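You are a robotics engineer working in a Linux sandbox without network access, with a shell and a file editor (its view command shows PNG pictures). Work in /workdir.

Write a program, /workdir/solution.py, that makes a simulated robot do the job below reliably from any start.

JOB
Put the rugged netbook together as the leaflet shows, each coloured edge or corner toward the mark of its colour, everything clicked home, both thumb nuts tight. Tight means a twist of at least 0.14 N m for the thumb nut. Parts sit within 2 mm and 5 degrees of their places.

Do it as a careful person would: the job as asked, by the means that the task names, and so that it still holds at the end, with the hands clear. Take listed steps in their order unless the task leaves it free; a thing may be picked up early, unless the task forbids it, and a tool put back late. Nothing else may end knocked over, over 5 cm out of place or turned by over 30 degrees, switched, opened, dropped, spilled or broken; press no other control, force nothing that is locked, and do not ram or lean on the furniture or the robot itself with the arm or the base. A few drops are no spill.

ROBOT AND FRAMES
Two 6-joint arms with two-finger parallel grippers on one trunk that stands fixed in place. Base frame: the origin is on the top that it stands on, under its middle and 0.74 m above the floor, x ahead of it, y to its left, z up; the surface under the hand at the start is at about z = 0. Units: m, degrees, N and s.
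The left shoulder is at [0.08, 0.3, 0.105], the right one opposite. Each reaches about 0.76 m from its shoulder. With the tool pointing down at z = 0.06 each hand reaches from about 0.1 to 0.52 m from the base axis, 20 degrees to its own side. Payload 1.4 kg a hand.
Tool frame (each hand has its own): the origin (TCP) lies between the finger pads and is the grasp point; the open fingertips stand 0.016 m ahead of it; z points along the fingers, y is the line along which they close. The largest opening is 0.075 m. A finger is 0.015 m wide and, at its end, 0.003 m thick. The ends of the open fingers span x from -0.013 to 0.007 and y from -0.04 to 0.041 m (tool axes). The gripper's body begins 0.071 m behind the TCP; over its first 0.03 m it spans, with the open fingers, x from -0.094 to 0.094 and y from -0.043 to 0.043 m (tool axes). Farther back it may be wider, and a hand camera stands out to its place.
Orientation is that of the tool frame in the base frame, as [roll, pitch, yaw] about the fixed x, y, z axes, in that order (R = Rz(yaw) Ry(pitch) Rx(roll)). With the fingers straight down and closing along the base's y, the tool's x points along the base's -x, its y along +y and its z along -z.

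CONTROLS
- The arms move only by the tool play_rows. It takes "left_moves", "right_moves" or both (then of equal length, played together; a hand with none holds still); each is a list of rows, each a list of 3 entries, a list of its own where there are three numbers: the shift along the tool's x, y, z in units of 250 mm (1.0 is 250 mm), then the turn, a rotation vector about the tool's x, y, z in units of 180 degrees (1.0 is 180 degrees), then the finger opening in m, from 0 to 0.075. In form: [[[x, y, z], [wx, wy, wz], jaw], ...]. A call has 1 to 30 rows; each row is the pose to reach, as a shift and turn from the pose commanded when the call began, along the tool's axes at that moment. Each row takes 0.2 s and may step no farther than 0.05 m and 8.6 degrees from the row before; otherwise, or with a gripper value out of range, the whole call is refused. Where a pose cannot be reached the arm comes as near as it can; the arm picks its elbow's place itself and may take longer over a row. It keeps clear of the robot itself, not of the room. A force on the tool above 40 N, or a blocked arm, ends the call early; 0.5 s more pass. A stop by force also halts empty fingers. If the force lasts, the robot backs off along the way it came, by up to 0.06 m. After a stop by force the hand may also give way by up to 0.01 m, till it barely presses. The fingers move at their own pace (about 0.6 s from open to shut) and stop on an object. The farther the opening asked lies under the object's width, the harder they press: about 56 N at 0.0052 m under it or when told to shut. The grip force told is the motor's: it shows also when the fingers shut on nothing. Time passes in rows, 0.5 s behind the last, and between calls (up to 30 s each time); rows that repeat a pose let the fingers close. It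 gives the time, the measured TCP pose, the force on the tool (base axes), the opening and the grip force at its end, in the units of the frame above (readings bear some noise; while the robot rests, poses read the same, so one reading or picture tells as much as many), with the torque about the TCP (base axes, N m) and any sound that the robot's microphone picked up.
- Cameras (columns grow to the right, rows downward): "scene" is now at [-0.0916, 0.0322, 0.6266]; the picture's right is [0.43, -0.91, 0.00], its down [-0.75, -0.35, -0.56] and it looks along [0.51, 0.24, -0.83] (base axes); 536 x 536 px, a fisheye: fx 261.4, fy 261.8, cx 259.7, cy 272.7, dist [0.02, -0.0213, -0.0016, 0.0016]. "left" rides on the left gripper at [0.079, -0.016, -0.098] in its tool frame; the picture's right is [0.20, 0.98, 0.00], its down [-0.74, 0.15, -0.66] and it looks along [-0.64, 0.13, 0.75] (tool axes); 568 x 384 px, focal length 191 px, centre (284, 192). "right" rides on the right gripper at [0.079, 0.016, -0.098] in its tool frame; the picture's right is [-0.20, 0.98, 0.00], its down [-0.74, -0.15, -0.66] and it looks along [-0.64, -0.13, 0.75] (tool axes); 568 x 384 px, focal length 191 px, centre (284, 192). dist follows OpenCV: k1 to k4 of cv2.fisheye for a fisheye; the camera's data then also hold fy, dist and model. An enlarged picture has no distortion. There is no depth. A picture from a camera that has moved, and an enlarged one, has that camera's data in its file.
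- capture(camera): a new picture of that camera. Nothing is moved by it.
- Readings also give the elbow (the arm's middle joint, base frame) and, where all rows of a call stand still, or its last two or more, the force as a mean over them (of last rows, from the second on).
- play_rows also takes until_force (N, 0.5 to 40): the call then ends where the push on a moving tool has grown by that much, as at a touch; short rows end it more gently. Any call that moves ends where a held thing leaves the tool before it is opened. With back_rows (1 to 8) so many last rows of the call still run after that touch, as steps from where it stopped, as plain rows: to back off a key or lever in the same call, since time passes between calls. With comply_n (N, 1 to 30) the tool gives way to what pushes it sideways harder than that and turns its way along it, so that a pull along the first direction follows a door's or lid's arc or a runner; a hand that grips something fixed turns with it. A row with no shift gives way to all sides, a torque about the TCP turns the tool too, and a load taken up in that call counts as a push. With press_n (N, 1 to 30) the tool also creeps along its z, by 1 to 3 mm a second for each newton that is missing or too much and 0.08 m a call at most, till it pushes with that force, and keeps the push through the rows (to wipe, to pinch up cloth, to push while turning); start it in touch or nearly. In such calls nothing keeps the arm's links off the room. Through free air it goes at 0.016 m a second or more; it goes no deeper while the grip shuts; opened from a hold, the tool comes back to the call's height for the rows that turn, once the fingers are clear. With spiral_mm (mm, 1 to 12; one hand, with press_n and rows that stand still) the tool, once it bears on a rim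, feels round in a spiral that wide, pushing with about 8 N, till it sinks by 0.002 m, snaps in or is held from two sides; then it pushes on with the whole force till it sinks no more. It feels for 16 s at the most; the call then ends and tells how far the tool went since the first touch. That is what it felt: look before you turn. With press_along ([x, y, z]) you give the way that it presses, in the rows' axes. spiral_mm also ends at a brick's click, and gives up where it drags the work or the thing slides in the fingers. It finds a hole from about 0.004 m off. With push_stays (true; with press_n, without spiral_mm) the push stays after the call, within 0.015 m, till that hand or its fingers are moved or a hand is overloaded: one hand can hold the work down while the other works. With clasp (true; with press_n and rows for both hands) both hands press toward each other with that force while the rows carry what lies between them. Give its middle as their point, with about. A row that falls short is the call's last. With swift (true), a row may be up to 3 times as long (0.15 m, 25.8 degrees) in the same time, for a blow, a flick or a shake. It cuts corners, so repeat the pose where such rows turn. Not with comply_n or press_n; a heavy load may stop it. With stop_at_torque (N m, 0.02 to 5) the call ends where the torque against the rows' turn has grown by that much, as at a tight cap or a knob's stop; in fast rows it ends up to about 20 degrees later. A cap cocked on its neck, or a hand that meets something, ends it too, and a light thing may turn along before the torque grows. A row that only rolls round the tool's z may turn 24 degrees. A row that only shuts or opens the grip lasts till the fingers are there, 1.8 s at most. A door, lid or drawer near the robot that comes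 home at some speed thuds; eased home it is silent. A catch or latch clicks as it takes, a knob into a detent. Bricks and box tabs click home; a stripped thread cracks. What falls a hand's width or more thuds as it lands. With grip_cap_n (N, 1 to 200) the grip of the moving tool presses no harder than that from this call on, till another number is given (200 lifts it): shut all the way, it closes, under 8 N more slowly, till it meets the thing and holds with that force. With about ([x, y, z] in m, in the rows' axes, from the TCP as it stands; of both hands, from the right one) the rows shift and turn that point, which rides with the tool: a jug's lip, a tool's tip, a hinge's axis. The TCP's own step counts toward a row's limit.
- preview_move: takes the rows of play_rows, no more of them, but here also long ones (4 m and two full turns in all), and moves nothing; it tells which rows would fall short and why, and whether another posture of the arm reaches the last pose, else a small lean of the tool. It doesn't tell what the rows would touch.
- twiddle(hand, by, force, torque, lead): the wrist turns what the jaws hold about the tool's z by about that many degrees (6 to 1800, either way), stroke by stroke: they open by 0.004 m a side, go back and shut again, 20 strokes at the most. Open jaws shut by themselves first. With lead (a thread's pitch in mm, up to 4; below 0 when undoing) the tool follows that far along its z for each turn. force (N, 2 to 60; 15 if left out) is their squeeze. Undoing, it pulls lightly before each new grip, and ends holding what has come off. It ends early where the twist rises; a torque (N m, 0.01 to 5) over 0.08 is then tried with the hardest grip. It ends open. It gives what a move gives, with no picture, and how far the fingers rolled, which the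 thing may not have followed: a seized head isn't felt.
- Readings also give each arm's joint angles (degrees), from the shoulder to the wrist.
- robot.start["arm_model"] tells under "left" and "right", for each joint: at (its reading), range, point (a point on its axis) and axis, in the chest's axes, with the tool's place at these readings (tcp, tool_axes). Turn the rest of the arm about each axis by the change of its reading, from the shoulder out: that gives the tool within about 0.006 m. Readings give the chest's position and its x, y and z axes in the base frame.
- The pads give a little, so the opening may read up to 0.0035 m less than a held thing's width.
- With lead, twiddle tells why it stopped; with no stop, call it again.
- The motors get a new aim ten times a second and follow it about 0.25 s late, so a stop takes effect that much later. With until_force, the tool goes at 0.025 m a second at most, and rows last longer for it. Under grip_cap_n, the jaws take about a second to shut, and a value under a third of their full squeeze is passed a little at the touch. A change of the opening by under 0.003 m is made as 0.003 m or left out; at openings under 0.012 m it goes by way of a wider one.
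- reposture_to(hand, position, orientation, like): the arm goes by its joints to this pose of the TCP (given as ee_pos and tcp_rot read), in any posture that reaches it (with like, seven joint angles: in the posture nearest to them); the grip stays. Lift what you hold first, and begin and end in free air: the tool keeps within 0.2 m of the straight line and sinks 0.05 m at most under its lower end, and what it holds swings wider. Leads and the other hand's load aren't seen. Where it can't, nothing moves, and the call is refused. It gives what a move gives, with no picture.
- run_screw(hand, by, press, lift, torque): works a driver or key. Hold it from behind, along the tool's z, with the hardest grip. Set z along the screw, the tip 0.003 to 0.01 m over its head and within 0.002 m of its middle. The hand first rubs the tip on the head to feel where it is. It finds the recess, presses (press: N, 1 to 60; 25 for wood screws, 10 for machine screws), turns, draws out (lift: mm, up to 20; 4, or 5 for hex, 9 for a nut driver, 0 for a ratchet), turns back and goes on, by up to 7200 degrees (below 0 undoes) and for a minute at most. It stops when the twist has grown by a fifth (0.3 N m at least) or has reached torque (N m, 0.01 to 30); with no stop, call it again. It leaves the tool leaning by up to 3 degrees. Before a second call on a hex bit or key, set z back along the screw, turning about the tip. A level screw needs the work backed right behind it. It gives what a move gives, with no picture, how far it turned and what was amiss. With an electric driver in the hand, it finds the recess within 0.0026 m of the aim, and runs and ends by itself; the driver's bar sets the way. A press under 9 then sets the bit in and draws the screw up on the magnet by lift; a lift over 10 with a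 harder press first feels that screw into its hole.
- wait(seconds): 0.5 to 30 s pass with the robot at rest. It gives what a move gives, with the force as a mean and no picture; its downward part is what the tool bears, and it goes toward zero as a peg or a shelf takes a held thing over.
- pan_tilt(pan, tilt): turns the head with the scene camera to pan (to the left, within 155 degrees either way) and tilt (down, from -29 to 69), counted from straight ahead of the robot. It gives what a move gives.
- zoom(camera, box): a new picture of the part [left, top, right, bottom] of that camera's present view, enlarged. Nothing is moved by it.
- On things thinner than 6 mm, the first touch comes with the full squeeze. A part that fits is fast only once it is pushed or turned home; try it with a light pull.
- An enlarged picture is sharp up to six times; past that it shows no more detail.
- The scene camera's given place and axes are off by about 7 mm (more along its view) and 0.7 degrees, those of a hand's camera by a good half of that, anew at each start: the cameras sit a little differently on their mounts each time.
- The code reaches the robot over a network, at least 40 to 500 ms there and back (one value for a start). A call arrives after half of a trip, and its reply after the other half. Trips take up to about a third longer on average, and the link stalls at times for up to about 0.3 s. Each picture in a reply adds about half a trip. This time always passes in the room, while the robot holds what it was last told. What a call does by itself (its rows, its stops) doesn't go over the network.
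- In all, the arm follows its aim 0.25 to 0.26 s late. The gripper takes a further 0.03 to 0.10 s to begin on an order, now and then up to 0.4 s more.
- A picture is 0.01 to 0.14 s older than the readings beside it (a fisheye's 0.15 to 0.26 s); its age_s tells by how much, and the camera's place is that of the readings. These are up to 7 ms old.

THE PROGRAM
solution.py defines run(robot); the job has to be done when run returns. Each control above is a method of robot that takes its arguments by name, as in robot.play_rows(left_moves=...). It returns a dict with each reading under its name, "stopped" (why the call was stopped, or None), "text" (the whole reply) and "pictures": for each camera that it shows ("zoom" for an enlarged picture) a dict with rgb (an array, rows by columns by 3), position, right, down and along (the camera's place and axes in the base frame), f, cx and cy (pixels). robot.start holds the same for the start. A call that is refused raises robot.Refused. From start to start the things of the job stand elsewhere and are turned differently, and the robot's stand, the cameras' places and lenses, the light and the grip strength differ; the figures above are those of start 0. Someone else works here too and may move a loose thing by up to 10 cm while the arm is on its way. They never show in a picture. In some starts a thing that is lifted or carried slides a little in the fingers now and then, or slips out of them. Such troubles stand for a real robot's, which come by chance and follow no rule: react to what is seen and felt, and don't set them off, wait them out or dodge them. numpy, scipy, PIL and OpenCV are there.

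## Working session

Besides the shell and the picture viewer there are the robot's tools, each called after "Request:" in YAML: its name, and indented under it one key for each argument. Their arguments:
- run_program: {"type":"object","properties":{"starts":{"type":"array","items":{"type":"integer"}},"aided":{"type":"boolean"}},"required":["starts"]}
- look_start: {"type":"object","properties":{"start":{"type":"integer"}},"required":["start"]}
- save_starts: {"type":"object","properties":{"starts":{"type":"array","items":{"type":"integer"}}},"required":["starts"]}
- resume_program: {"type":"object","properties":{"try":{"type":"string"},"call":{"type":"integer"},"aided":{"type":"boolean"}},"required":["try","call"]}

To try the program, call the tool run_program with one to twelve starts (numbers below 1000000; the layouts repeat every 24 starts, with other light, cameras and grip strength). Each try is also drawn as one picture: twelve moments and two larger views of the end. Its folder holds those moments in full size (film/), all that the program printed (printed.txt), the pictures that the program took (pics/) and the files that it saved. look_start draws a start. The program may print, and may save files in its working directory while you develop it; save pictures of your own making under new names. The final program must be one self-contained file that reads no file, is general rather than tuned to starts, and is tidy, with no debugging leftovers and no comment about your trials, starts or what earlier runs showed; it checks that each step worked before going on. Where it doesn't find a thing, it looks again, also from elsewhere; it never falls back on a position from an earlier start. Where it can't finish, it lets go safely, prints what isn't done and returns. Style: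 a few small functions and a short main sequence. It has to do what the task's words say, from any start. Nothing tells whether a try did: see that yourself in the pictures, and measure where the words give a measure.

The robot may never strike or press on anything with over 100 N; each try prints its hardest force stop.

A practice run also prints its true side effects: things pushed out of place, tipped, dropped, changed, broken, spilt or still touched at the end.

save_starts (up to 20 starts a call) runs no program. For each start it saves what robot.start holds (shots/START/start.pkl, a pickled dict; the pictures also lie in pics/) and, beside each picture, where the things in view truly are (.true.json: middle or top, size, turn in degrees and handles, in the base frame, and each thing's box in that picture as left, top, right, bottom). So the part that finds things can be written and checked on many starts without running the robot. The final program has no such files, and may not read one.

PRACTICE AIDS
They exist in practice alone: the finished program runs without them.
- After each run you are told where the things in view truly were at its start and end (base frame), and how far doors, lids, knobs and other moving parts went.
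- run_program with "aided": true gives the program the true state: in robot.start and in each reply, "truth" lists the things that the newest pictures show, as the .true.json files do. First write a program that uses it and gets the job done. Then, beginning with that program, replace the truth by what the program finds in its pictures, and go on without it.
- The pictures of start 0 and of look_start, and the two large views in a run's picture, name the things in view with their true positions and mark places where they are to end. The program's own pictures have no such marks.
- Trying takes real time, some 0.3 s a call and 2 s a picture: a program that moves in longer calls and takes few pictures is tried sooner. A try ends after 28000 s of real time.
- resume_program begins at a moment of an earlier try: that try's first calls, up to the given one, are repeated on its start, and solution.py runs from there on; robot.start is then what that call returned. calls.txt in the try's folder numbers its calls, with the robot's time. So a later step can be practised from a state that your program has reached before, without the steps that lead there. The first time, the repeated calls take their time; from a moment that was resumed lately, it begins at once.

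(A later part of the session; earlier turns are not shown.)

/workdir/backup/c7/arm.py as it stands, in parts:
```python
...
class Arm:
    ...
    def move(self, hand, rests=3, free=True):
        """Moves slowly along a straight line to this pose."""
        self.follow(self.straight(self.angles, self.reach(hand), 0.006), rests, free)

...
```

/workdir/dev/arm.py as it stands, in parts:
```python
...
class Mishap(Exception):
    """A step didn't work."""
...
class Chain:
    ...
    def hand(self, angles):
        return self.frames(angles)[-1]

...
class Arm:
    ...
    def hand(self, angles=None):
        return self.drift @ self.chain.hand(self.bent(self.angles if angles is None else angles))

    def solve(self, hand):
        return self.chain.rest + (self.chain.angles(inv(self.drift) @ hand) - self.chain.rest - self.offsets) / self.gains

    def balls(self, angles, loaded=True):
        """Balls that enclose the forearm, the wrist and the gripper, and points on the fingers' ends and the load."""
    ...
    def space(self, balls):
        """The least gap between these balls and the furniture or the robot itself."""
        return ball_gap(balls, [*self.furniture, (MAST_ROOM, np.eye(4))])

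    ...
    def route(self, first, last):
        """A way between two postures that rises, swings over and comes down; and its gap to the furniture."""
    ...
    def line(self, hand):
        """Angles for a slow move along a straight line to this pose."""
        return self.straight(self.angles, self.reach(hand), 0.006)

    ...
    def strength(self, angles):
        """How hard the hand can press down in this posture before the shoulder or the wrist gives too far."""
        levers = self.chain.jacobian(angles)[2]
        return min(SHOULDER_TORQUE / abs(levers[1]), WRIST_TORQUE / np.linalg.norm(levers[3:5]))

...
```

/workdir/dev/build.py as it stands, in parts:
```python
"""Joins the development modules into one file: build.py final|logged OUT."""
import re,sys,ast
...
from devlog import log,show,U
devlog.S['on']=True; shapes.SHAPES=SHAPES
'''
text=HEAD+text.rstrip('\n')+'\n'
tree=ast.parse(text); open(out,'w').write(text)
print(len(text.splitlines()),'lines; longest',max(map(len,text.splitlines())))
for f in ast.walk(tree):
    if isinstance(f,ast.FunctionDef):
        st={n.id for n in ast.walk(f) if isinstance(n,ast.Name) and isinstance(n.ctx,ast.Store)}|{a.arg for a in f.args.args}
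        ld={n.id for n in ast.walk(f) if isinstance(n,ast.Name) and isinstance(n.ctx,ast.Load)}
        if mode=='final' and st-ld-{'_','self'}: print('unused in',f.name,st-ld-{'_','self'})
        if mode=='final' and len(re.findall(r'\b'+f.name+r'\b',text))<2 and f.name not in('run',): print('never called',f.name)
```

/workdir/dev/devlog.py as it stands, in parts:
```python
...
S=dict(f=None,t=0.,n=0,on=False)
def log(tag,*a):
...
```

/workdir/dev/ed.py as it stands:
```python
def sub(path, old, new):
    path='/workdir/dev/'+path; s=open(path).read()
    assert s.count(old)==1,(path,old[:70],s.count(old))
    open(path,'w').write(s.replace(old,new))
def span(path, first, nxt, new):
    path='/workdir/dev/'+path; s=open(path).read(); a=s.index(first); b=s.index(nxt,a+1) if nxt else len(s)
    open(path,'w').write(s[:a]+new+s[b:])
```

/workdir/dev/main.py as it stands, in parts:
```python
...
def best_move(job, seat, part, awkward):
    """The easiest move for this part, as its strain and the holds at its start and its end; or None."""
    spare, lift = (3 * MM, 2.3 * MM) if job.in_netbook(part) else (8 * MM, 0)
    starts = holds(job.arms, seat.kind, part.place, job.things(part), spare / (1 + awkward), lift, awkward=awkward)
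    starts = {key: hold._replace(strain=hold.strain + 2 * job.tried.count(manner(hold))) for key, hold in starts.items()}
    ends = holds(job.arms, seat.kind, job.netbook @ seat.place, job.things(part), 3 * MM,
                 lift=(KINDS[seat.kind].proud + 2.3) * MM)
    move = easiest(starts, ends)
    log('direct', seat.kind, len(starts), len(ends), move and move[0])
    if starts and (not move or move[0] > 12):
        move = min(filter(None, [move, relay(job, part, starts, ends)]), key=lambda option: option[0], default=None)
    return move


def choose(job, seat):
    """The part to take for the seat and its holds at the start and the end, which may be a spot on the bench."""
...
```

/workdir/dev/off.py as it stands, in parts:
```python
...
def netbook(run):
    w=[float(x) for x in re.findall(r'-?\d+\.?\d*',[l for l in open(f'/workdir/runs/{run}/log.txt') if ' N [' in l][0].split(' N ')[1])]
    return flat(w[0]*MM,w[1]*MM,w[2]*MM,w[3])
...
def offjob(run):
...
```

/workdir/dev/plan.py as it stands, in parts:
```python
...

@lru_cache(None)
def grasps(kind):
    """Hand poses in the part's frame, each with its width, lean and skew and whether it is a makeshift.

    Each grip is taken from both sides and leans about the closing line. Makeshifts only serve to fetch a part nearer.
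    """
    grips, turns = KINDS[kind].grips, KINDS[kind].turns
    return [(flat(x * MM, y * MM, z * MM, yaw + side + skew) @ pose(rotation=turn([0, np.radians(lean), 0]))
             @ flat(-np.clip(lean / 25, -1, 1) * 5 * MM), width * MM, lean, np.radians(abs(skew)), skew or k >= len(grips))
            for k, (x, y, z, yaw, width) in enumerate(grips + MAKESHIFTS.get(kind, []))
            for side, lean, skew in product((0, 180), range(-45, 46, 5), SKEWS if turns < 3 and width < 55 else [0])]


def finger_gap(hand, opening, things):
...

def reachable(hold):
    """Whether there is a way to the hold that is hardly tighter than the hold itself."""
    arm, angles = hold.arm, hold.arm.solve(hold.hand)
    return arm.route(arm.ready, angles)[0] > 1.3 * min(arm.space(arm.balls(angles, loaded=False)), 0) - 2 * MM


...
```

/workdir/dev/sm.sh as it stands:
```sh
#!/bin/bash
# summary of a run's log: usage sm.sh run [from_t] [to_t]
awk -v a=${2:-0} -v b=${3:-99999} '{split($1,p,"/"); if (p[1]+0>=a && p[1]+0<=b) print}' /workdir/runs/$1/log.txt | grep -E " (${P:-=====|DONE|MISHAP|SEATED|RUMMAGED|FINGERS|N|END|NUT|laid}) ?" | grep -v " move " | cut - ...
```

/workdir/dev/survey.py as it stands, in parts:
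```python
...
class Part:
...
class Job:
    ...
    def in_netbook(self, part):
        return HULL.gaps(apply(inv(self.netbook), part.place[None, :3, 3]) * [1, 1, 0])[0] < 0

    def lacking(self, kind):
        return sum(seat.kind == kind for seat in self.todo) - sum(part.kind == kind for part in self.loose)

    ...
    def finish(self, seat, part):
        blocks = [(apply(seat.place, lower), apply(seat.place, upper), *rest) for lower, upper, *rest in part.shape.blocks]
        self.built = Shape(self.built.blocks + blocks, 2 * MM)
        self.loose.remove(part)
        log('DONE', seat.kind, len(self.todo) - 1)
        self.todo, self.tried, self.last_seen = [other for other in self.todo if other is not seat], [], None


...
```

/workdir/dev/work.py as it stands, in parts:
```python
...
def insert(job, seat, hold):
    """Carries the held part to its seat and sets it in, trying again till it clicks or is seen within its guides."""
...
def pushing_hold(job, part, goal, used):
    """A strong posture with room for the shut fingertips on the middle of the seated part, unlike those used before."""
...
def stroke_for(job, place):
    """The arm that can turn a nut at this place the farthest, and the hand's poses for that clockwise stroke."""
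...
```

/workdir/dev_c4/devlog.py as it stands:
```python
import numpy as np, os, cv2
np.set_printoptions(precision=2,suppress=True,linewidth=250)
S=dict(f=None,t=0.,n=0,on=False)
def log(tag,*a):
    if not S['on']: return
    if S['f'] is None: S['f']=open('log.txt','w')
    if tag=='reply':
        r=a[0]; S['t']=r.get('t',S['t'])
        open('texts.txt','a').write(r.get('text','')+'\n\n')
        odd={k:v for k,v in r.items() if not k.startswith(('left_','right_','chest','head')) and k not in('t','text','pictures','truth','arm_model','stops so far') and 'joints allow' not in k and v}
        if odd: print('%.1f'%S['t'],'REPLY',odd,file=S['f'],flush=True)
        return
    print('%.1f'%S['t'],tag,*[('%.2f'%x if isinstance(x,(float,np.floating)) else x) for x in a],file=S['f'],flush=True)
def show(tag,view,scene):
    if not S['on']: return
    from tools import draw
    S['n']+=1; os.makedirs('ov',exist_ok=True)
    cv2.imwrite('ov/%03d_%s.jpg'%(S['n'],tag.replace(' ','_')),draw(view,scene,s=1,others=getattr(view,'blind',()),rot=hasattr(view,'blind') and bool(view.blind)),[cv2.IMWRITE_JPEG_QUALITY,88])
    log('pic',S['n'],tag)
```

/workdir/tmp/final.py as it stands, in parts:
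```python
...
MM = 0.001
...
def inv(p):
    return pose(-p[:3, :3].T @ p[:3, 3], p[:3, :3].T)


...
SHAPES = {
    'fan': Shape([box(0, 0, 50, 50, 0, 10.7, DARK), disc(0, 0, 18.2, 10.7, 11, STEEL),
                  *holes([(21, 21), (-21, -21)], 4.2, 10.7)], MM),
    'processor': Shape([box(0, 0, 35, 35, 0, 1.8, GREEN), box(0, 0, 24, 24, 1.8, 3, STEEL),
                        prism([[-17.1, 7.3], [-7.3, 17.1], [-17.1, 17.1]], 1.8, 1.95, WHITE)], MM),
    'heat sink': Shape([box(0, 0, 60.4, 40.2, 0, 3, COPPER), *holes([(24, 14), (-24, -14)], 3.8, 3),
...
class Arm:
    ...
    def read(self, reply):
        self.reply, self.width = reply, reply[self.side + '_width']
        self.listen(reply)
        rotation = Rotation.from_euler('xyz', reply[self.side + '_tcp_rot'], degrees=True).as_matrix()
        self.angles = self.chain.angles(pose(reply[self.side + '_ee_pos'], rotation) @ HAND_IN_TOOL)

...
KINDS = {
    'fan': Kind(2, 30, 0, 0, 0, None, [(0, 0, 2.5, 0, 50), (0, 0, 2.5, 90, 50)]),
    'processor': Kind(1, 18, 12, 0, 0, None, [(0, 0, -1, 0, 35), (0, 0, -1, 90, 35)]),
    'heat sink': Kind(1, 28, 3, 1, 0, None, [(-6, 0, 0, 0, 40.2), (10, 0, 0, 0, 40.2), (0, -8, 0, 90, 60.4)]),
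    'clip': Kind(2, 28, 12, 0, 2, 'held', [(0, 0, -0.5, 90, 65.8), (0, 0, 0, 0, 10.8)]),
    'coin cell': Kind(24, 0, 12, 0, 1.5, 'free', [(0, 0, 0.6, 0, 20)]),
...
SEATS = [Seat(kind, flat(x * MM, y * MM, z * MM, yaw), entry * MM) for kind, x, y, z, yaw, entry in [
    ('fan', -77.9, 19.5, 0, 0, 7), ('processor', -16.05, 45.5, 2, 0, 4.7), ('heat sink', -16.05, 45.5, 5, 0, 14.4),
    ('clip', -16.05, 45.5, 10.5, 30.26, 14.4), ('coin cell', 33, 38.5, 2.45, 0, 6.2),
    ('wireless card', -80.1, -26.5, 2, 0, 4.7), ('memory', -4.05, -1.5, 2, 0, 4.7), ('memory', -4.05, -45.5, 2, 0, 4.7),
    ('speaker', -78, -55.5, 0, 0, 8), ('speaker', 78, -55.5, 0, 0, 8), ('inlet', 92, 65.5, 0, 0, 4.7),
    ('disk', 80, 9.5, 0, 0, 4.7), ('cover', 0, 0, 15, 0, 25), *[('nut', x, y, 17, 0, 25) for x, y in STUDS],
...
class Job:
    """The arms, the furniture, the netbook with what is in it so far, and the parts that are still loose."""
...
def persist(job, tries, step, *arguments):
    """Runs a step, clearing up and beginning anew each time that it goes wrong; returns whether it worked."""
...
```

```bash
cd /workdir/dev; cat > t_choose.py <<'E'
from off import *
import sys
for run in sys.argv[1:]:
    job,V=offjob(run); t=time.time(); line=[]
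    for seat in SEATS:
        s=seat.kind[:4]+':'
        try:
            if job.lacking(seat.kind)>0 and not any(p.kind==seat.kind for p in job.loose): raise Mishap('lack')
            for hop in range(4):
                a,b,part=choose(job,seat); part.place=b.hand@inv(b.grasp)
                s+=f'{a.arm.side[0]}{a.strain:.0f}+{b.strain:.0f}'
                if job.in_netbook(part): break
                s+='>'
            if seat.kind=='nut': arm,hands=stroke_for(job,job.netbook@seat.place); s+='/%d'%(7*len(hands))
            else:
                h=pushing_hold(job,part,job.netbook@seat.place,[])
                if KINDS[seat.kind].proud: s+='/%s%.0f'%(h.arm.side[0],h.arm.strength(h.arm.solve(h.hand)))
        except Mishap as e:
            s+='LACK' if 'lack' in str(e) else 'NONE'; part=next((p for p in job.loose if p.kind==seat.kind),None)
            if part is None: part=Part(seat.kind,np.eye(4)); job.loose.append(part)
        line.append(s); job.finish(seat,part)
    print(run,' '.join(line),'%.0fs'%(time.time()-t),flush=True)
E
export OMP_NUM_THREADS=1 OPENBLAS_NUM_THREADS=1; (timeout 570 python3 t_choose.py 026_start7 025_start9 025_start2 023_start1 024_start13 022_start0 023_start6 > /tmp/a.txt 2>&1 &  timeout 570 python3 t_choose.py 026_start5 026_start4 026_start14 025_start16 024_start3 024_start8 023_start18 > /tmp/b.txt 2>&1; wait); cat /tmp/a.txt /tmp/b.txt
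```

```text
026_start7 fan:l1+2 proc:l2+3 heat:r2+2>r6+12 clip:l4+5/l51 coin:l2+6/l48 wire:l2+5/l71 memo:l1+3/l63 memo:l2+4/l71 spea:l2+2>l3+6 spea:r3+3 inle:l2+2>r2+4 disk:l2+2 cove:l2+1 nut:l3+2/245 nut:r2+3/252 batt:l1+3/l40 foot:l2+5/l50 foot:l2+2/l41 foot:l2+3/l47 foot:l7+5/l32 65s
026_start5 fan:l2+2 proc:l2+3 heat:l2+3 clip:r3+6/l41 coin:r3+8/l38 wire:l4+6/l60 memo:l2+3/l46 memo:r3+5/l54 spea:r3+2>l2+3 spea:r10+9 inle:r2+3 disk:l2+2 cove:l2+1 nut:l2+1/238 nut:l2+1/245 batt:l1+3/l33 foot:l2+4/l71 foot:l2+2/l36 foot:l2+3/l37 foot:l9+9/l27 156s
026_start4 fan:l29+13>l2+2 proc:l4+4 heat:r4+4>r2+5 clip:r2+3/l34 coin:r3+6/l31 wire:r2+5/l47 memo:r1+3/l36 memo:r2+3/l40 spea:l2+3 spea:r3+3 inle:l2+1>r1+3 disk:l3+4 cove:l2+1 nut:r1+2/245 nut:r2+2/245 batt:l5+4>l1+3/l28 foot:l1+3/l65 foot:l1+2/l33 foot:l2+2/r46 foot:r2+2/r29 72s
026_start14 fan:l2+2 proc:l2+3 heat:r8+6>r2+1>l1+3 clip:r3+6/l40 coin:r3+7/l37 wire:l3+3/l59 memo:l2+3/l45 memo:r3+4/l53 spea:r1+2>l2+3 spea:r2+2 inle:r3+2>r2+3 disk:l2+2 cove:l1+1 nut:r2+3/245 nut:r1+2/245 batt:l3+7/l33 foot:l2+4/l71 foot:l2+2/l35 foot:l4+4/l37 foot:l5+4/l26 72s
025_start16 fan:l2+2 proc:l1+3 heat:r2+8 clip:r3+7/l41 coin:r4+6/l38 wire:l3+4/l61 memo:l2+3/l46 memo:r2+5/l54 spea:l3+4 spea:r18+13>l3+3 inle:l2+2>r2+4 disk:l2+2 cove:l2+3 nut:l2+1/238 nut:l3+2/245 batt:l5+4>l2+3/l33 foot:l2+4/l71 foot:l1+2/l36 foot:l2+2/l37 foot:l2+2/l27 49s
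024_start3 fan:l2+2 proc:l1+3 heat:r2+2>l2+3 clip:r3+6/l41 coin:l3+7/l38 wire:l2+3/l62 memo:l2+3/l47 memo:r3+5/l55 spea:l4+6 spea:r9+11 inle:l2+3 disk:r2+3 cove:l1+1 nut:r2+4/238 nut:r3+2/245 batt:l1+3/l34 foot:l2+3/l71 foot:l2+2/l36 foot:l4+4/l37 foot:l12+9/l27 118s
024_start8 fan:l2+2 proc:l1+3 heat:l2+4 clip:r3+6/l40 coin:l4+6/l37 wire:l2+3/l58 memo:l2+3/l45 memo:r3+5/l52 spea:l3+4 spea:l4+2 inle:l8+7>r2+3 disk:l2+2 cove:l2+2 nut:r2+4/245 nut:r5+4/252 batt:l1+3/l33 foot:l2+3/l71 foot:l1+2/l35 foot:l5+4/l37 foot:l6+5/l26 50s
```

```bash
cd /workdir/dev; export OMP_NUM_THREADS=1 OPENBLAS_NUM_THREADS=1; sed -i 's/line.append(s); job.finish(seat,part)/line.append(s+("(%.0fs)"%(time.time()-t1) if time.time()-t1>15 else "")); job.finish(seat,part); os.environ.get("V") and print(line[-1],flush=True)/; s/        s=seat.kind\[:4\]+.:./&; t1=time.time()/' t_choose.py; (V=1 timeout 400 python3 t_choose.py 025_start9 > /tmp/a.txt 2>&1 &  timeout 400 python3 t_choose.py 023_start1 024_start13 022_start0 023_start6 023_start18 > /tmp/b.txt 2>&1; wait); cat /tmp/a.txt /tmp/b.txt
```

```text
fan:l2+3
proc:l1+3
heat:r2+2>r6+11
clip:l5+6/l51
coin:l2+6/l48
wire:l2+5/l71
memo:l2+3/l61
memo:r4+6/l71
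spea:r3+2>l4+6
spea:r2+2
inle:r3+3
disk:l1+2
cove:l1+2
nut:l2+2/245
nut:r2+2/259
batt:l1+3/l40
foot:l2+5/l50(279s)
023_start1 fan:l2+2 proc:l1+3 heat:r2+3>l4+4 clip:l3+3/l53 coin:l2+6/l49 wire:l3+5/l49 memo:l2+3/l65 memo:r3+6/l71 spea:r6+2>l4+6 spea:l2+2 inle:l2+2>l2+3 disk:l2+2 cove:LACK nut:r2+4/245 nut:r3+2/245 batt:l1+3/l41 foot:l2+5/l50 foot:l2+2/l42 foot:l2+3/l47 foot:l4+3/l32 45s
024_start13 fan:l2+2 proc:l1+3 heat:l5+4 clip:l5+4/l49 coin:l2+6/l46 wire:l2+4/l71 memo:l2+3/l58 memo:l3+6/l71 spea:l2+2>l3+6(20s) spea:r2+3 inle:r2+4 disk:l2+2 cove:l1+1 nut:r2+4/238 nut:r2+3/252 batt:l1+3/l38 foot:l2+4/l71 foot:l2+2/l39 foot:l5+5/l45 foot:l7+5/l31 63s
022_start0 fan:l2+2 proc:l2+3 heat:r3+8 clip:r3+6/l39 coin:r3+8/l37 wire:l3+3/l57 memo:l2+3/l45 memo:r3+4/l52 spea:l1+3 spea:l2+2 inle:l5+4 disk:l2+2 cove:l2+2 nut:r2+3/245 nut:r3+2/252 batt:l1+3/l32 foot:l2+3/l71 foot:l5+5/l34 foot:l9+8/l36 foot:LACK 71s
023_start6 fan:l2+2 proc:r4+7 heat:r2+3 clip:r2+3/l31 coin:r4+6/r31 wire:r2+3/l42 memo:r1+3/l33 memo:r2+3/l35 spea:r1+3 spea:r2+3 inle:r2+3 disk:r3+3 cove:l3+2 nut:r2+2/238 nut:r6+4/245 batt:l2+4/l27 foot:l2+2/l57 foot:l2+2/l33 foot:l2+3/r53 foot:l6+2>r1+2/r31(16s) 63s
023_start18 fan:l7+7 proc:l1+3 heat:r4+8 clip:r3+6/l41 coin:l3+6/l38 wire:l2+3/l60 memo:l2+3/l46 memo:r3+5/l54 spea:l2+3 spea:r2+3 inle:l3+2>l2+3 disk:l2+2 cove:l1+1 nut:r2+4/245 nut:r2+2/245 batt:l2+3/l33 foot:l2+4/l71 foot:l1+2/l35 foot:l2+3/l37 foot:l2+2/l27 65s
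```

```bash
cd /workdir/dev; export OMP_NUM_THREADS=1 OPENBLAS_NUM_THREADS=1; cat > /tmp/e2.py <<'E'
import sys; sys.path.insert(0,'/workdir/dev')
from ed import *
span('plan.py','def reachable(',None,'''@lru_cache(None)
def reachable(arm, *angles):
    """Whether there is a way to this posture that is hardly tighter than the posture itself."""
    angles = np.array(angles)
    return arm.route(arm.ready, angles)[0] > 1.3 * min(arm.space(arm.balls(angles, loaded=False)), 0) - 2 * MM


def easiest(starts, ends):
    """The easiest pair of holds that share arm and grasp, with their strain first; or None."""
    pairs = [(starts[key].strain + ends[key].strain, starts[key], ends[key]) for key in starts if key in ends]
    return next(((strain, start, end) for strain, start, end in sorted(pairs, key=lambda pair: pair[0])
                 if reachable(start.arm, *start.arm.solve(start.hand))), None)
''')
sub('main.py','if starts and (not move or move[0] > 12):','if (not move or move[0] > 12) and easiest(starts, starts):')
E
python3 /tmp/e2.py; grep -h "found foot" ../runs/025_start9/log.txt; for r in 026_start14 026_start4 025_start14 025_start16 025_start2; do grep -E "pressed.*True|DONE" ../runs/$r/log.txt | awk '/pressed/{f=$3} /DONE/{if(f)printf "%s:%s ",$3,f; f=""}'; echo; done; (V=1 timeout 400 python3 t_choose.py 025_start9 > /tmp/a.txt 2>&1 &  timeout 400 python3 t_choose.py 025_start2 026_start5 > /tmp/b.txt 2>&1; wait); tail -5 /tmp/a.txt; cat /tmp/b.txt
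```

```text
127/183 found foot 1.40 [411.44 375.46  -0.  ] 0.03
127/183 found foot 1.39 [499.34 543.36  -0.  ] -0.01
127/183 found foot 1.38 [550.47 492.49  -0.  ] -0.02
127/183 found foot 1.37 [598.99 473.87  -0.  ] 0.08
clip:20.00 coin:15.00 wireless:10.00 memory:20.00 memory:15.00 battery:15.00 foot:25.00 foot:15.00 foot:15.00 foot:10.00 
clip:20.00 coin:15.00 wireless:10.00 memory:15.00 memory:15.00 battery:15.00 foot:15.00 foot:15.00 foot:15.00 foot:10.00 
foot:20.00 
battery:15.00 foot:15.00 
wireless:10.00 foot:20.00 
foot:l2+5/l50
foot:l3+2/l41
foot:l4+4/l46
foot:l8+7/l31
025_start9 fan:l2+3 proc:l1+3 heat:r2+2>r6+11 clip:l5+6/l51 coin:l2+6/l48 wire:l2+5/l71 memo:l2+3/l61 memo:r4+6/l71 spea:r3+2>l4+6 spea:r2+2 inle:r3+3 disk:l1+2 cove:l1+2 nut:l2+2/245 nut:r2+2/259 batt:l1+3/l40 foot:l2+5/l50 foot:l3+2/l41 foot:l4+4/l46 foot:l8+7/l31 76s
025_start2 fan:l9+8>l7+8 proc:r3+2>l5+5 heat:r1+2>l6+8 clip:l6+6/l52 coin:l3+6/l48 wire:l2+5/l71 memo:l1+3/l63 memo:l2+4/l71 spea:l2+2>l4+7 spea:r3+3 inle:l1+3 disk:l2+2>l2+2 cove:l2+1 nut:l2+2/245 nut:r6+4/259 batt:l1+3/l40 foot:l2+4/l50 foot:l2+2/l41 foot:l3+3/l46 foot:l4+2/l32 75s
026_start5 fan:l2+2 proc:l2+3 heat:l2+3 clip:r3+6/l41 coin:r3+8/l38 wire:l4+6/l60 memo:l2+3/l46 memo:r3+5/l54 spea:r3+2>l2+3(17s) spea:r10+9 inle:r2+3 disk:l2+2 cove:l2+1 nut:l2+1/238 nut:l2+1/245 batt:l1+3/l33 foot:l2+4/l71 foot:l2+2/l36 foot:l2+3/l37 foot:l9+9/l27 102s
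```

```bash
cd /workdir/dev; python3 - <<'E'
s=open('build.py').read()
s=s.replace("devlog.S['on']=True; shapes.SHAPES=SHAPES\n","""devlog.S['on']=True; shapes.SHAPES=SHAPES
def run(robot):
    job=Job(robot)
    if persist(job,3,prepare):
        while job.todo:
            if not persist(job,8,fill,job.todo[0]):
                log('GAVEUP',job.todo[0].kind); print('GAVEUP',job.todo[0].kind); persist(job,1,let_go)
                job.todo=job.todo[1:]; job.loose=[p for p in job.loose if not job.in_netbook(p)]; job.tried,job.last_seen=[],None
    persist(job,3,let_go); log('END')
""")
open('build.py','w').write(s)
E
python3 build.py final /tmp/final.py; python3 build.py logged /workdir/solution.py; cd ..; python3 -c "import solution"
```

```text
1791 lines; longest 132
1865 lines; longest 155
```

Request:
run_program:
  starts: [12,10,15,17]
  aided: true

```text
start 12: the program ran to its end; ended at 3396 s after 1469 calls; force stops 0; side effects: none; picture: runs/028_start12/film.png
truly, at the start (base frame, m): processor middle [0.189, -0.015, 0.014], turned 0.0 degrees; blower fan middle [0.425, 0.281, 0.006], turned -78.0 degrees; copper heat sink middle [0.388, -0.169, 0.006], turned 47.0 degrees; slim disk middle [0.594, 0.49, 0.005], turned -89.0 degrees; charging inlet middle [0.403, -0.025, 0.006], turned -149.0 degrees; speaker middle [0.504, -0.14, 0.006], turned 78.0 degrees; speaker middle [0.094, 0.041, 0.006], turned 69.0 degrees; service cover middle [0.164, 0.516, 0.006], turned -163.0 degrees; spring clip middle [0.204, -0.2, 0.014], turned -30.0 degrees; blue memory board middle [0.256, -0.035, 0.014], turned -90.0 degrees; blue memory board middle [0.256, -0.14, 0.014], turned -90.0 degrees; wireless card middle [0.189,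 -0.085, 0.014], turned -90.0 degrees; coin cell middle [0.189, -0.145, 0.014], turned -90.0 degrees; thumb nut middle [0.435, 0.036, 0.005], turned -158.0 degrees; thumb nut middle [0.244, -0.294, 0.005], turned -148.0 degrees; netbook battery middle [0.38, 0.547, 0.01], turned -84.0 degrees
truly, at the end (base frame, m): slim disk middle [0.594, 0.49, 0.005], turned -89.0 degrees; service cover middle [0.24, 0.2, 0.044], turned -90.0 degrees; thumb nut middle [0.307, 0.163, 0.045], turned -3.0 degrees; thumb nut middle [0.17, 0.164, 0.045], turned -47.0 degrees; netbook battery middle [0.351, 0.2, 0.03], turned -90.0 degrees; rubber foot middle [0.356, 0.062, 0.045], turned -152.0 degrees; rubber foot middle [0.172, 0.337, 0.045], turned -105.0 degrees; rubber foot middle [0.172, 0.063, 0.045], turned 22.0 degrees
the clip doesn't lie in its seat
the fingers didn't close on the clip as they should
no way is found to bring the disk to its seat
no way is found to bring the disk to its seat
no way is found to bring the disk to its seat
no way is found to bring the disk to its seat
no way is found to bring the disk to its seat
no way is found to bring the disk to its seat
no way is found to bring the disk to its seat
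no way is found to bring the disk to its seat
GAVEUP disk
the left arm was stopped: stopped in row 12 (left hand): the held thing left the tool; the commanded pose is now the measured one
the nut doesn't go into its seat
the battery doesn't lie in its seat
the fingers didn't close on the battery as they should
the fingers didn't close on the battery as they should
the battery doesn't lie in its seat
the fingers didn't close on the battery as they should
the fingers didn't close on the battery as they should
the fingers didn't close on the battery as they should
the fingers didn't close on the battery as they should
GAVEUP battery
the fingers didn't close on the foot as they should

start 10: the program ran to its end; ended at 3386 s after 1550 calls; force stops 1, the hardest at 40 N; side effects: none; picture: runs/028_start10/film.png
truly, at the start (base frame, m): processor middle [0.235, -0.053, 0.014], turned -3.0 degrees; blower fan middle [0.492, 0.281, 0.006], turned -89.0 degrees; copper heat sink middle [0.398, -0.299, 0.006], turned -87.0 degrees; slim disk middle [0.594, 0.43, 0.005], turned 18.0 degrees; charging inlet middle [0.495, 0.138, 0.006], turned -169.0 degrees; speaker middle [0.466, -0.182, 0.006], turned 92.0 degrees; speaker middle [0.594, -0.142, 0.006], turned 161.0 degrees; service cover middle [0.192, 0.534, 0.006], turned -31.0 degrees; spring clip middle [0.239, -0.239, 0.014], turned -34.0 degrees; blue memory board middle [0.301, -0.077, 0.014], turned -93.0 degrees; blue memory board middle [0.294, -0.182, 0.014], turned -93.0 degrees; wireless card middle [0.231, -0.123, 0.014], turned -93.0 degrees; coin cell middle [0.227, -0.183, 0.014], turned -93.0 degrees; thumb nut middle [0.326, -0.37, 0.005], turned -160.0 degrees;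 thumb nut middle [0.476, -0.251, 0.005], turned 24.0 degrees; netbook battery middle [0.422, 0.442, 0.01], turned -83.0 degrees
truly, at the end (base frame, m): service cover middle [0.287, 0.149, 0.044], turned -90.0 degrees; thumb nut middle [0.219, 0.114, 0.045], turned 150.0 degrees; thumb nut middle [0.356, 0.113, 0.045], turned 3.0 degrees; netbook battery middle [0.396, 0.149, 0.03], turned -90.0 degrees; rubber foot middle [0.221, 0.013, 0.045], turned -128.0 degrees; rubber foot middle [0.405, 0.012, 0.045], turned -104.0 degrees; parts board middle [0.304, -0.141, 0.006], turned -94.0 degrees
the left arm was stopped: stopped in row 5 (left hand): the force on the tool passed its limit at 40 N (the readings are from after the stop); the commanded pose is now the measured one
the left arm was stopped: stopped in row 5 (left hand): the held thing left the tool; the commanded pose is now the measured one
the left arm was stopped: stopped in row 5 (left hand): the held thing left the tool; the commanded pose is now the measured one
the left arm was stopped: stopped in row 5 (left hand): the held thing left the tool; the commanded pose is now the measured one
the left arm was stopped: stopped in row 1 (left hand): the held thing left the tool; the commanded pose is now the measured one
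the foot doesn't go into its seat
the foot doesn't go into its seat

start 15: the program ran to its end; ended at 3160 s after 1188 calls; force stops 0; side effects: none; picture: runs/028_start15/film.png
truly, at the start (base frame, m): processor middle [0.239, -0.165, 0.014], turned 0.0 degrees; blower fan middle [0.488, 0.158, 0.006], turned -100.0 degrees; copper heat sink middle [0.474, -0.43, 0.003], turned 38.0 degrees; slim disk middle [0.485, 0.009, 0.005], turned 96.0 degrees; charging inlet middle [0.495, -0.066, 0.006], turned -30.0 degrees; speaker middle [0.616, -0.229, 0.006], turned 157.0 degrees; speaker middle [0.488, -0.249, 0.006], turned -4.0 degrees; service cover middle [0.242, 0.456, 0.006], turned -166.0 degrees; spring clip middle [0.254, -0.35, 0.014], turned -30.0 degrees; blue memory board middle [0.306, -0.185, 0.014], turned -90.0 degrees; blue memory board middle [0.306, -0.29, 0.014], turned -90.0 degrees; wireless card middle [0.239, -0.235, 0.014], turned -90.0 degrees; coin cell middle [0.239, -0.295, 0.014], turned -90.0 degrees; thumb nut middle [0.507, -0.13, 0.005], turned 180.0 degrees; netbook battery middle [0.429, 0.36, 0.01], turned -90.0 degrees; rubber foot middle [0.549, 0.501, 0.007], turned 170.0 degrees
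truly, at the end (base frame, m): blower fan middle [0.308, 0.127, 0.029], turned -90.0 degrees; copper heat sink middle [0.318, 0.102, 0.029], turned -90.0 degrees; slim disk middle [0.297, -0.031, 0.028], turned -90.0 degrees; charging inlet middle [0.354, -0.043, 0.029], turned -90.0 degrees; speaker middle [0.233, -0.029, 0.029], turned -90.0 degrees; speaker middle [0.233, 0.127, 0.029], turned -90.0 degrees; service cover middle [0.242, 0.456, 0.006], turned -166.0 degrees; spring clip middle [0.334, 0.065, 0.035], turned -90.0 degrees; blue memory board middle [0.287, 0.053, 0.027], turned -90.0 degrees; blue memory board middle [0.243, 0.053, 0.027], turned -90.0 degrees; wireless card middle [0.262, 0.129, 0.027], turned -89.0 degrees; coin cell middle [0.327, 0.016, 0.027], turned 101.0 degrees; thumb nut middle [0.22, 0.013, 0.045], turned 38.0 degrees; thumb nut middle [0.357, 0.014, 0.045], turned -129.0 degrees; netbook battery middle [0.398, 0.05, 0.03], turned -90.0 degrees; rubber foot middle [0.406, -0.087, 0.045], turned -149.0 degrees
the right arm was stopped: stopped in row 30 (right hand): the held thing left the tool; the commanded pose is now the measured one
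the netbook isn't seen where it stood
no way is found to bring the cover to its seat
no way is found to bring the cover to its seat
no way is found to bring the cover to its seat
no way is found to bring the cover to its seat
no way is found to bring the cover to its seat
no way is found to bring the cover to its seat
no way is found to bring the cover to its seat
no way is found to bring the cover to its seat
GAVEUP cover

start 17: the program ran to its end; ended at 3286 s after 1219 calls; force stops 0; side effects: none; picture: runs/028_start17/film.png
truly, at the start (base frame, m): processor middle [0.182, -0.02, 0.014], turned -2.0 degrees; blower fan middle [0.442, 0.365, 0.006], turned -92.0 degrees; copper heat sink middle [0.501, -0.214, 0.003], turned -120.0 degrees; slim disk middle [0.442, 0.223, 0.005], turned -7.0 degrees; charging inlet middle [0.443, 0.111, 0.006], turned -47.0 degrees; speaker middle [0.415, 0.05, 0.006], turned -80.0 degrees; speaker middle [0.448, -0.088, 0.006], turned 72.0 degrees; service cover middle [0.115, 0.522, 0.006], turned -165.0 degrees; spring clip middle [0.192, -0.205, 0.014], turned -32.0 degrees; blue memory board middle [0.249, -0.042, 0.014], turned -92.0 degrees; blue memory board middle [0.245, -0.147, 0.014], turned -92.0 degrees; wireless card middle [0.18, -0.09, 0.014], turned -92.0 degrees; coin cell middle [0.178, -0.15, 0.014], turned -92.0 degrees; thumb nut middle [0.291, -0.311, 0.005], turned -102.0 degrees; thumb nut middle [0.076, -0.127, 0.005], turned 106.0 degrees; netbook battery middle [0.393, 0.521, 0.01], turned -97.0 degrees
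truly, at the end (base frame, m): service cover middle [0.239, 0.198, 0.044], turned -90.0 degrees; spring clip middle [0.401, -0.111, 0.002], turned 60.0 degrees; thumb nut middle [0.171, 0.162, 0.045], turned 167.0 degrees; netbook battery middle [0.347, 0.199, 0.03], turned -90.0 degrees; rubber foot middle [0.356, 0.336, 0.045], turned 138.0 degrees; rubber foot middle [0.65, 0.491, 0.007], turned 159.0 degrees; rubber foot middle [0.173, 0.062, 0.045], turned -139.0 degrees; rugged netbook middle [0.265, 0.199, 0.025], turned -90.0 degrees
the left arm was stopped: left hand out of reach, approached as far as the arm can
the left arm was stopped: left hand out of reach, approached as far as the arm can
the left arm was stopped: left hand out of reach, approached as far as the arm can
the left arm was stopped: left hand out of reach, approached as far as the arm can
the left arm was stopped: left hand out of reach, approached as far as the arm can
the left arm was stopped: left hand out of reach, approached as far as the arm can
the left arm was stopped: left hand out of reach, approached as far as the arm can
the fingers didn't close on the clip as they should
GAVEUP clip
the fingers didn't close on the memory as they should
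the left arm was stopped: stopped in row 5 (left hand): the held thing left the tool; the commanded pose is now the measured one
no way is found to bring the foot to its seat
solution.py:1248: RuntimeWarning: invalid value encountered in arccos
  log('rummage', kind, height, float(alike), share, place[:3, 3] * 1e3, yaw_of(place), np.degrees(np.arccos(place[2, 2])))
no way is found to bring the foot to its seat
no way is found to bring the foot to its seat
no way is found to bring the foot to its seat
no way is found to bring the foot to its seat
no way is found to bring the foot to its seat
no way is found to bring the foot to its seat
no way is found to bring the foot to its seat
GAVEUP foot
```

```bash
cd /workdir/dev; for r in 12 17; do echo "--- $r"; W=110 P="=====|MISHAP|SEATED|RUMMAGED|PREPARED|END|GAVEUP|CHECK|PUSHED" ./sm.sh 028_start$r | awk '{ $1=substr($1,1,index($1,"/")-1); print}' | sed 's/strain//; s/\[.*\]//; s/MISHAP/!!/' | cut -c1-70 | paste -sd'|' | sed 's/|\([0-9]* =====\)/\n\1/g' | cut -c1-420; done
```

```text
--- 12
114 PREPARED 
114 ===== fan left 50.00  1.82 2.68 lean 5.00|190 SEATED 0 0.38 0.78 7.00|194 CHECK fan 0.49 -0.31 0.46 True
194 ===== processor left 35.00  1.46 3.17 lean 0.00|237 SEATED 0 0.32 0.23 2.70|241 CHECK processor 0.44 0.14 0.76 True
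241 ===== heat sink right 60.40  1.47 1.48 lean 0.00
309 ===== heat sink right 40.20  5.61 11.33 lean 30.00|381 SEATED 0 1.30 -0.60 9.40|404 CHECK heat sink 0.92 0.63 1.03 True
404 ===== clip left 65.80  4.32 4.52 lean 20.00|441 SEATED 0 2.19 0.27 1.90|454 SEATED 1 1.26 0.04 1.90|459 CHECK clip 8.80 0.62 10.37 False|459 !! the clip doesn't lie in its seat
472 ===== clip left 65.80  4.56 2.62 lean 5.00|500 !! the fingers didn't close on the clip as they should
511 ===== clip left 10.80  3.79 2.75 lean 5.00|552 SEATED 0 0.60 0.76 1.90|556 CHECK clip 0.80 2.57 1.22 True|568 PUSHED 1.23  True
572 ===== coin cell left 20.00  2.44 6.00 lean 15.00|611 SEATED 0 1.05 0.51 -1.75|615 CHECK coin cell 0.16 1.10 0.40 True|626 PUSHED 2.18  True
629 ===== wireless card left 30.00  1.67 4.23 lean 5.00|672 SEATED 0 0.67 0.41 0.70|683 CHECK wireless card 0.89 2.60 0.10 True|692 PUSHED 1.03  True
695 ===== memory left 29.90  1.53 2.83 lean 0.00|741 SEATED 0 0.56 0.04 1.50|746 CHECK memory 0.62 2.04 1.94 True|758 PUSHED 1.20  True
761 ===== memory left 29.90  3.67 4.62 lean 10.00|797 SEATED 0 0.53 0.65 1.50|801 CHECK memory 0.71 1.91 1.36 True|813 PUSHED 1.69  True
816 ===== speaker right 15.80  2.97 1.91 lean 5.00
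885 ===== speaker left 56.00  3.57 5.07 lean 20.00|956 SEATED 0 6.02 7.97 8.00|982 SEATED 1 5.83 8.21 8.00|999 SEATED 2 0.04 -0.54 8.00|1011 CHECK speaker 0.16 -0.27 0.04 True
1011 ===== speaker right 15.80  2.17 2.56 lean 10.00|1070 SEATED 0 1.33 -0.96 8.00|1075 CHECK speaker 1.09 -1.16 0.54 True
1075 ===== inlet right 13.60  1.55 3.04 lean 0.00|1135 SEATED 0 0.28 0.16 4.70|1140 CHECK inlet 0.19 -0.77 0.85 True|1140 !! no way is found to bring the disk to its seat|1187 RUMMAGED disk 1.28  -90.50 1.01|1187 !! no way is found to bring the disk to its seat|1238 RUMMAGED disk 1.36  -89.79 1.04|1238 !! no way is found to bring the disk to its seat|1289 RUMMAGED disk 1.36  -89.78 1.07|1289 !! no way is found to bri
1524 ===== cover left 13.00  1.53 1.70 lean 0.00|1576 SEATED 0 1.46 1.67 10.00|1581 CHECK cover 1.61 2.14 0.17 True|1590 PUSHED 2.56  False|1594 CHECK cover 1.28 2.03 0.25 True
1594 ===== nut left 19.60  1.90 1.49 lean 0.00|1649 SEATED 0 0.90 1.02 4.00|1986 !! the left arm was stopped: stopped in row 12 (left hand): the h
2059 ===== nut right 19.60  1.90 2.30 lean 5.00|2123 SEATED 0 2.16 3.80 4.00|2146 SEATED 1 1.80 3.47 4.00|2185 SEATED 2 0.42 3.37 4.00|2211 SEATED 3 0.35 3.57 4.00|2234 SEATED 4 1.52 3.88 4.00|2261 SEATED 5 3.17 3.91 4.00|2264 !! the nut doesn't go into its seat
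2299 ===== nut left 19.60  1.62 1.97 lean 0.00|2346 SEATED 0 0.69 0.60 4.00
2666 ===== battery left 47.40  1.54 2.72 lean 0.00|2735 SEATED 0 0.93 7.60 12.80|2740 CHECK battery 4.53 8.38 0.81 False|2740 !! the battery doesn't lie in its seat
2764 ===== battery left 47.40  1.85 2.65 lean 0.00|2794 !! the fingers didn't close on the battery as they should
2806 ===== battery left 47.40  3.81 2.64 lean 0.00|2836 !! the fingers didn't close on the battery as they should|2865 CHECK battery 7.96 14.56 9.40 False|2865 !! the battery doesn't lie in its seat
2884 ===== battery left 47.40  4.33 2.73 lean 0.00|2912 !! the fingers didn't close on the battery as they should
2925 ===== battery left 47.40  5.83 2.65 lean 0.00|2954 !! the fingers didn't close on the battery as they should
2967 ===== battery left 47.40  6.23 2.73 lean 0.00|2998 !! the fingers didn't close on the battery as they should
3011 ===== battery left 47.40  8.05 2.65 lean 0.00|3045 !! the fingers didn't close on the battery as they should|3045 GAVEUP battery
3058 ===== foot left 18.00  1.86 4.20 lean 10.00|3100 SEATED 0 0.31 0.75 3.10|3104 CHECK foot 0.02 1.26 0.50 True|3117 PUSHED 1.49  True
3120 ===== foot left 18.00  1.72 1.83 lean 0.00|3140 !! the fingers didn't close on the foot as they should
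3156 ===== foot left 18.00  1.87 1.82 lean 0.00|3207 SEATED 0 1.12 1.06 3.10|3211 CHECK foot 0.86 0.90 0.85 True|3222 PUSHED 1.77  True
3226 ===== foot left 18.00  1.92 2.45 lean 0.00|3266 SEATED 0 0.46 -0.35 3.10|3271 CHECK foot 0.24 0.42 0.37 True|3283 PUSHED 0.22  True
3286 ===== foot left 18.00  2.02 2.07 lean 5.00|3334 SEATED 0 0.81 1.32 3.10|3354 SEATED 1 0.60 1.36 3.10|3370 SEATED 2 0.41 1.06 3.10|3374 CHECK foot 0.27 1.04 0.67 True|3385 PUSHED 1.72  True|3396 END
--- 17
139 PREPARED 
139 ===== fan left 50.00  1.60 3.58 lean 0.00|232 SEATED 0 0.81 0.22 7.00|238 CHECK fan 0.66 -0.55 0.13 True
238 ===== processor left 35.00  1.54 3.19 lean 0.00|301 SEATED 0 1.55 2.86 2.70|333 SEATED 1 1.67 2.51 2.70|360 SEATED 2 1.15 1.94 2.70|365 CHECK processor 0.26 -0.00 0.49 True
365 ===== heat sink right 40.20  4.29 11.07 lean 25.00|455 SEATED 0 0.75 -0.72 9.40|478 CHECK heat sink 0.53 -0.36 0.71 True
478 ===== clip left 65.80  4.03 4.57 lean 20.00
493 ===== clip left 65.80  3.69 3.61 lean 15.00|503 !! the left arm was stopped: left hand out of reach, approached as
517 ===== clip left 65.80  6.25 3.61 lean 15.00|533 !! the left arm was stopped: left hand out of reach, approached as
548 ===== clip left 65.80  6.25 3.61 lean 15.00|563 !! the left arm was stopped: left hand out of reach, approached as
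577 ===== clip left 65.80  8.25 3.61 lean 15.00|592 !! the left arm was stopped: left hand out of reach, approached as
606 ===== clip left 65.80  8.25 3.61 lean 15.00|620 !! the left arm was stopped: left hand out of reach, approached as
634 ===== clip left 65.80  10.25 3.61 lean 15.00|652 !! the left arm was stopped: left hand out of reach, approached as
666 ===== clip left 65.80  10.25 3.61 lean 15.00|685 !! the left arm was stopped: left hand out of reach, approached as
699 ===== clip right 10.80  2.24 1.59 lean 5.00
759 ===== clip left 10.80  5.11 6.21 lean 25.00|799 !! the fingers didn't close on the clip as they should|799 GAVEUP clip
816 ===== coin cell left 20.00  2.41 6.03 lean 15.00|868 SEATED 0 0.50 -0.26 -1.25|873 CHECK coin cell 0.31 1.09 0.56 True|887 PUSHED 1.85  True
891 ===== wireless card left 30.00  2.00 5.05 lean 10.00|952 SEATED 0 0.80 0.43 0.70|965 CHECK wireless card 0.91 3.03 0.36 True|976 PUSHED 1.60  True
980 ===== memory left 29.90  1.48 2.88 lean 0.00|1044 SEATED 0 0.73 -0.30 0.50|1050 CHECK memory 0.67 2.37 1.93 True|1065 PUSHED 1.33  True
1068 ===== memory left 67.80  3.95 3.98 lean 5.00|1100 !! the fingers didn't close on the memory as they should|1136 RUMMAGED memory 1.07  -92.60 1.41
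1136 ===== memory right 29.90  3.70 5.66 lean 20.00|1204 SEATED 0 1.73 0.53 1.00|1233 SEATED 1 1.45 1.34 1.00|1261 CHECK memory 0.75 2.71 1.64 True|1276 PUSHED 2.07  True
1280 ===== speaker left 15.80  1.60 1.55 lean 0.00
1334 ===== speaker left 56.00  4.32 6.01 lean 25.00|1388 SEATED 0 0.45 0.76 8.00|1402 CHECK speaker 0.17 -0.03 0.47 True
1402 ===== speaker right 15.80  1.94 2.26 lean 5.00|1466 SEATED 0 0.95 -0.16 8.00|1472 CHECK speaker 0.05 -0.16 0.19 True
1472 ===== inlet left 13.60  2.17 2.93 lean 10.00|1527 SEATED 0 0.26 0.31 4.70|1540 CHECK inlet 0.64 1.28 1.28 True|1551 PUSHED 0.23  False|1555 CHECK inlet 0.33 0.29 1.74 True
1555 ===== disk left 54.00  1.57 2.27 lean 0.00|1602 SEATED 0 0.83 0.96 4.70|1608 CHECK disk 0.69 0.01 0.31 True
1608 ===== cover left 13.00  1.67 1.81 lean 0.00|1672 SEATED 0 1.41 0.59 10.00|1678 CHECK cover 1.19 0.49 0.15 True
1678 ===== nut left 19.60  1.87 1.47 lean 0.00|1722 SEATED 0 0.12 0.46 4.00
2068 ===== nut right 19.60  1.58 2.06 lean 5.00|2137 SEATED 0 1.14 1.16 4.00
2504 ===== battery left 47.40  1.46 2.69 lean 0.00|2544 !! the left arm was stopped: stopped in row 5 (left hand): the he|2578 RUMMAGED battery 1.43  -97.15 1.18
2578 ===== battery left 47.40  3.47 2.69 lean 0.00|2670 SEATED 0 0.65 1.68 12.80|2676 CHECK battery 2.27 7.18 1.33 False|2689 PUSHED 4.07  False|2693 CHECK battery 2.43 4.58 0.93 False|2709 PUSHED 3.60  True
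2713 ===== foot left 18.00  2.56 4.13 lean 10.00
2743 ===== foot left 18.00  2.16 4.12 lean 10.00|2826 SEATED 0 0.56 0.08 3.10|2831 CHECK foot 0.43 1.31 0.23 True|2849 PUSHED 1.38  True
2854 ===== foot left 18.00  2.94 2.93 lean 15.00|2920 SEATED 0 0.53 0.71 3.10|2925 CHECK foot 0.55 2.31 0.77 True|2938 PUSHED 2.59  True
2942 ===== foot left 18.00  10.06 10.61 lean 40.00|3016 SEATED 0 1.09 0.12 3.10|3030 CHECK foot 0.42 0.58 0.27 True|3043 PUSHED 1.97  True|3047 !! no way is found to bring the foot to its seat|3074 RUMMAGED foot 1.46  -0.00 1.11|3074 !! no way is found to bring the foot to its seat|3105 RUMMAGED foot 1.46  -0.00 1.08|3105 !! no way is found to bring the foot to its seat|3137 RUMMAGED foot 1.46  -0.00 1.26|3137 !! no 
```

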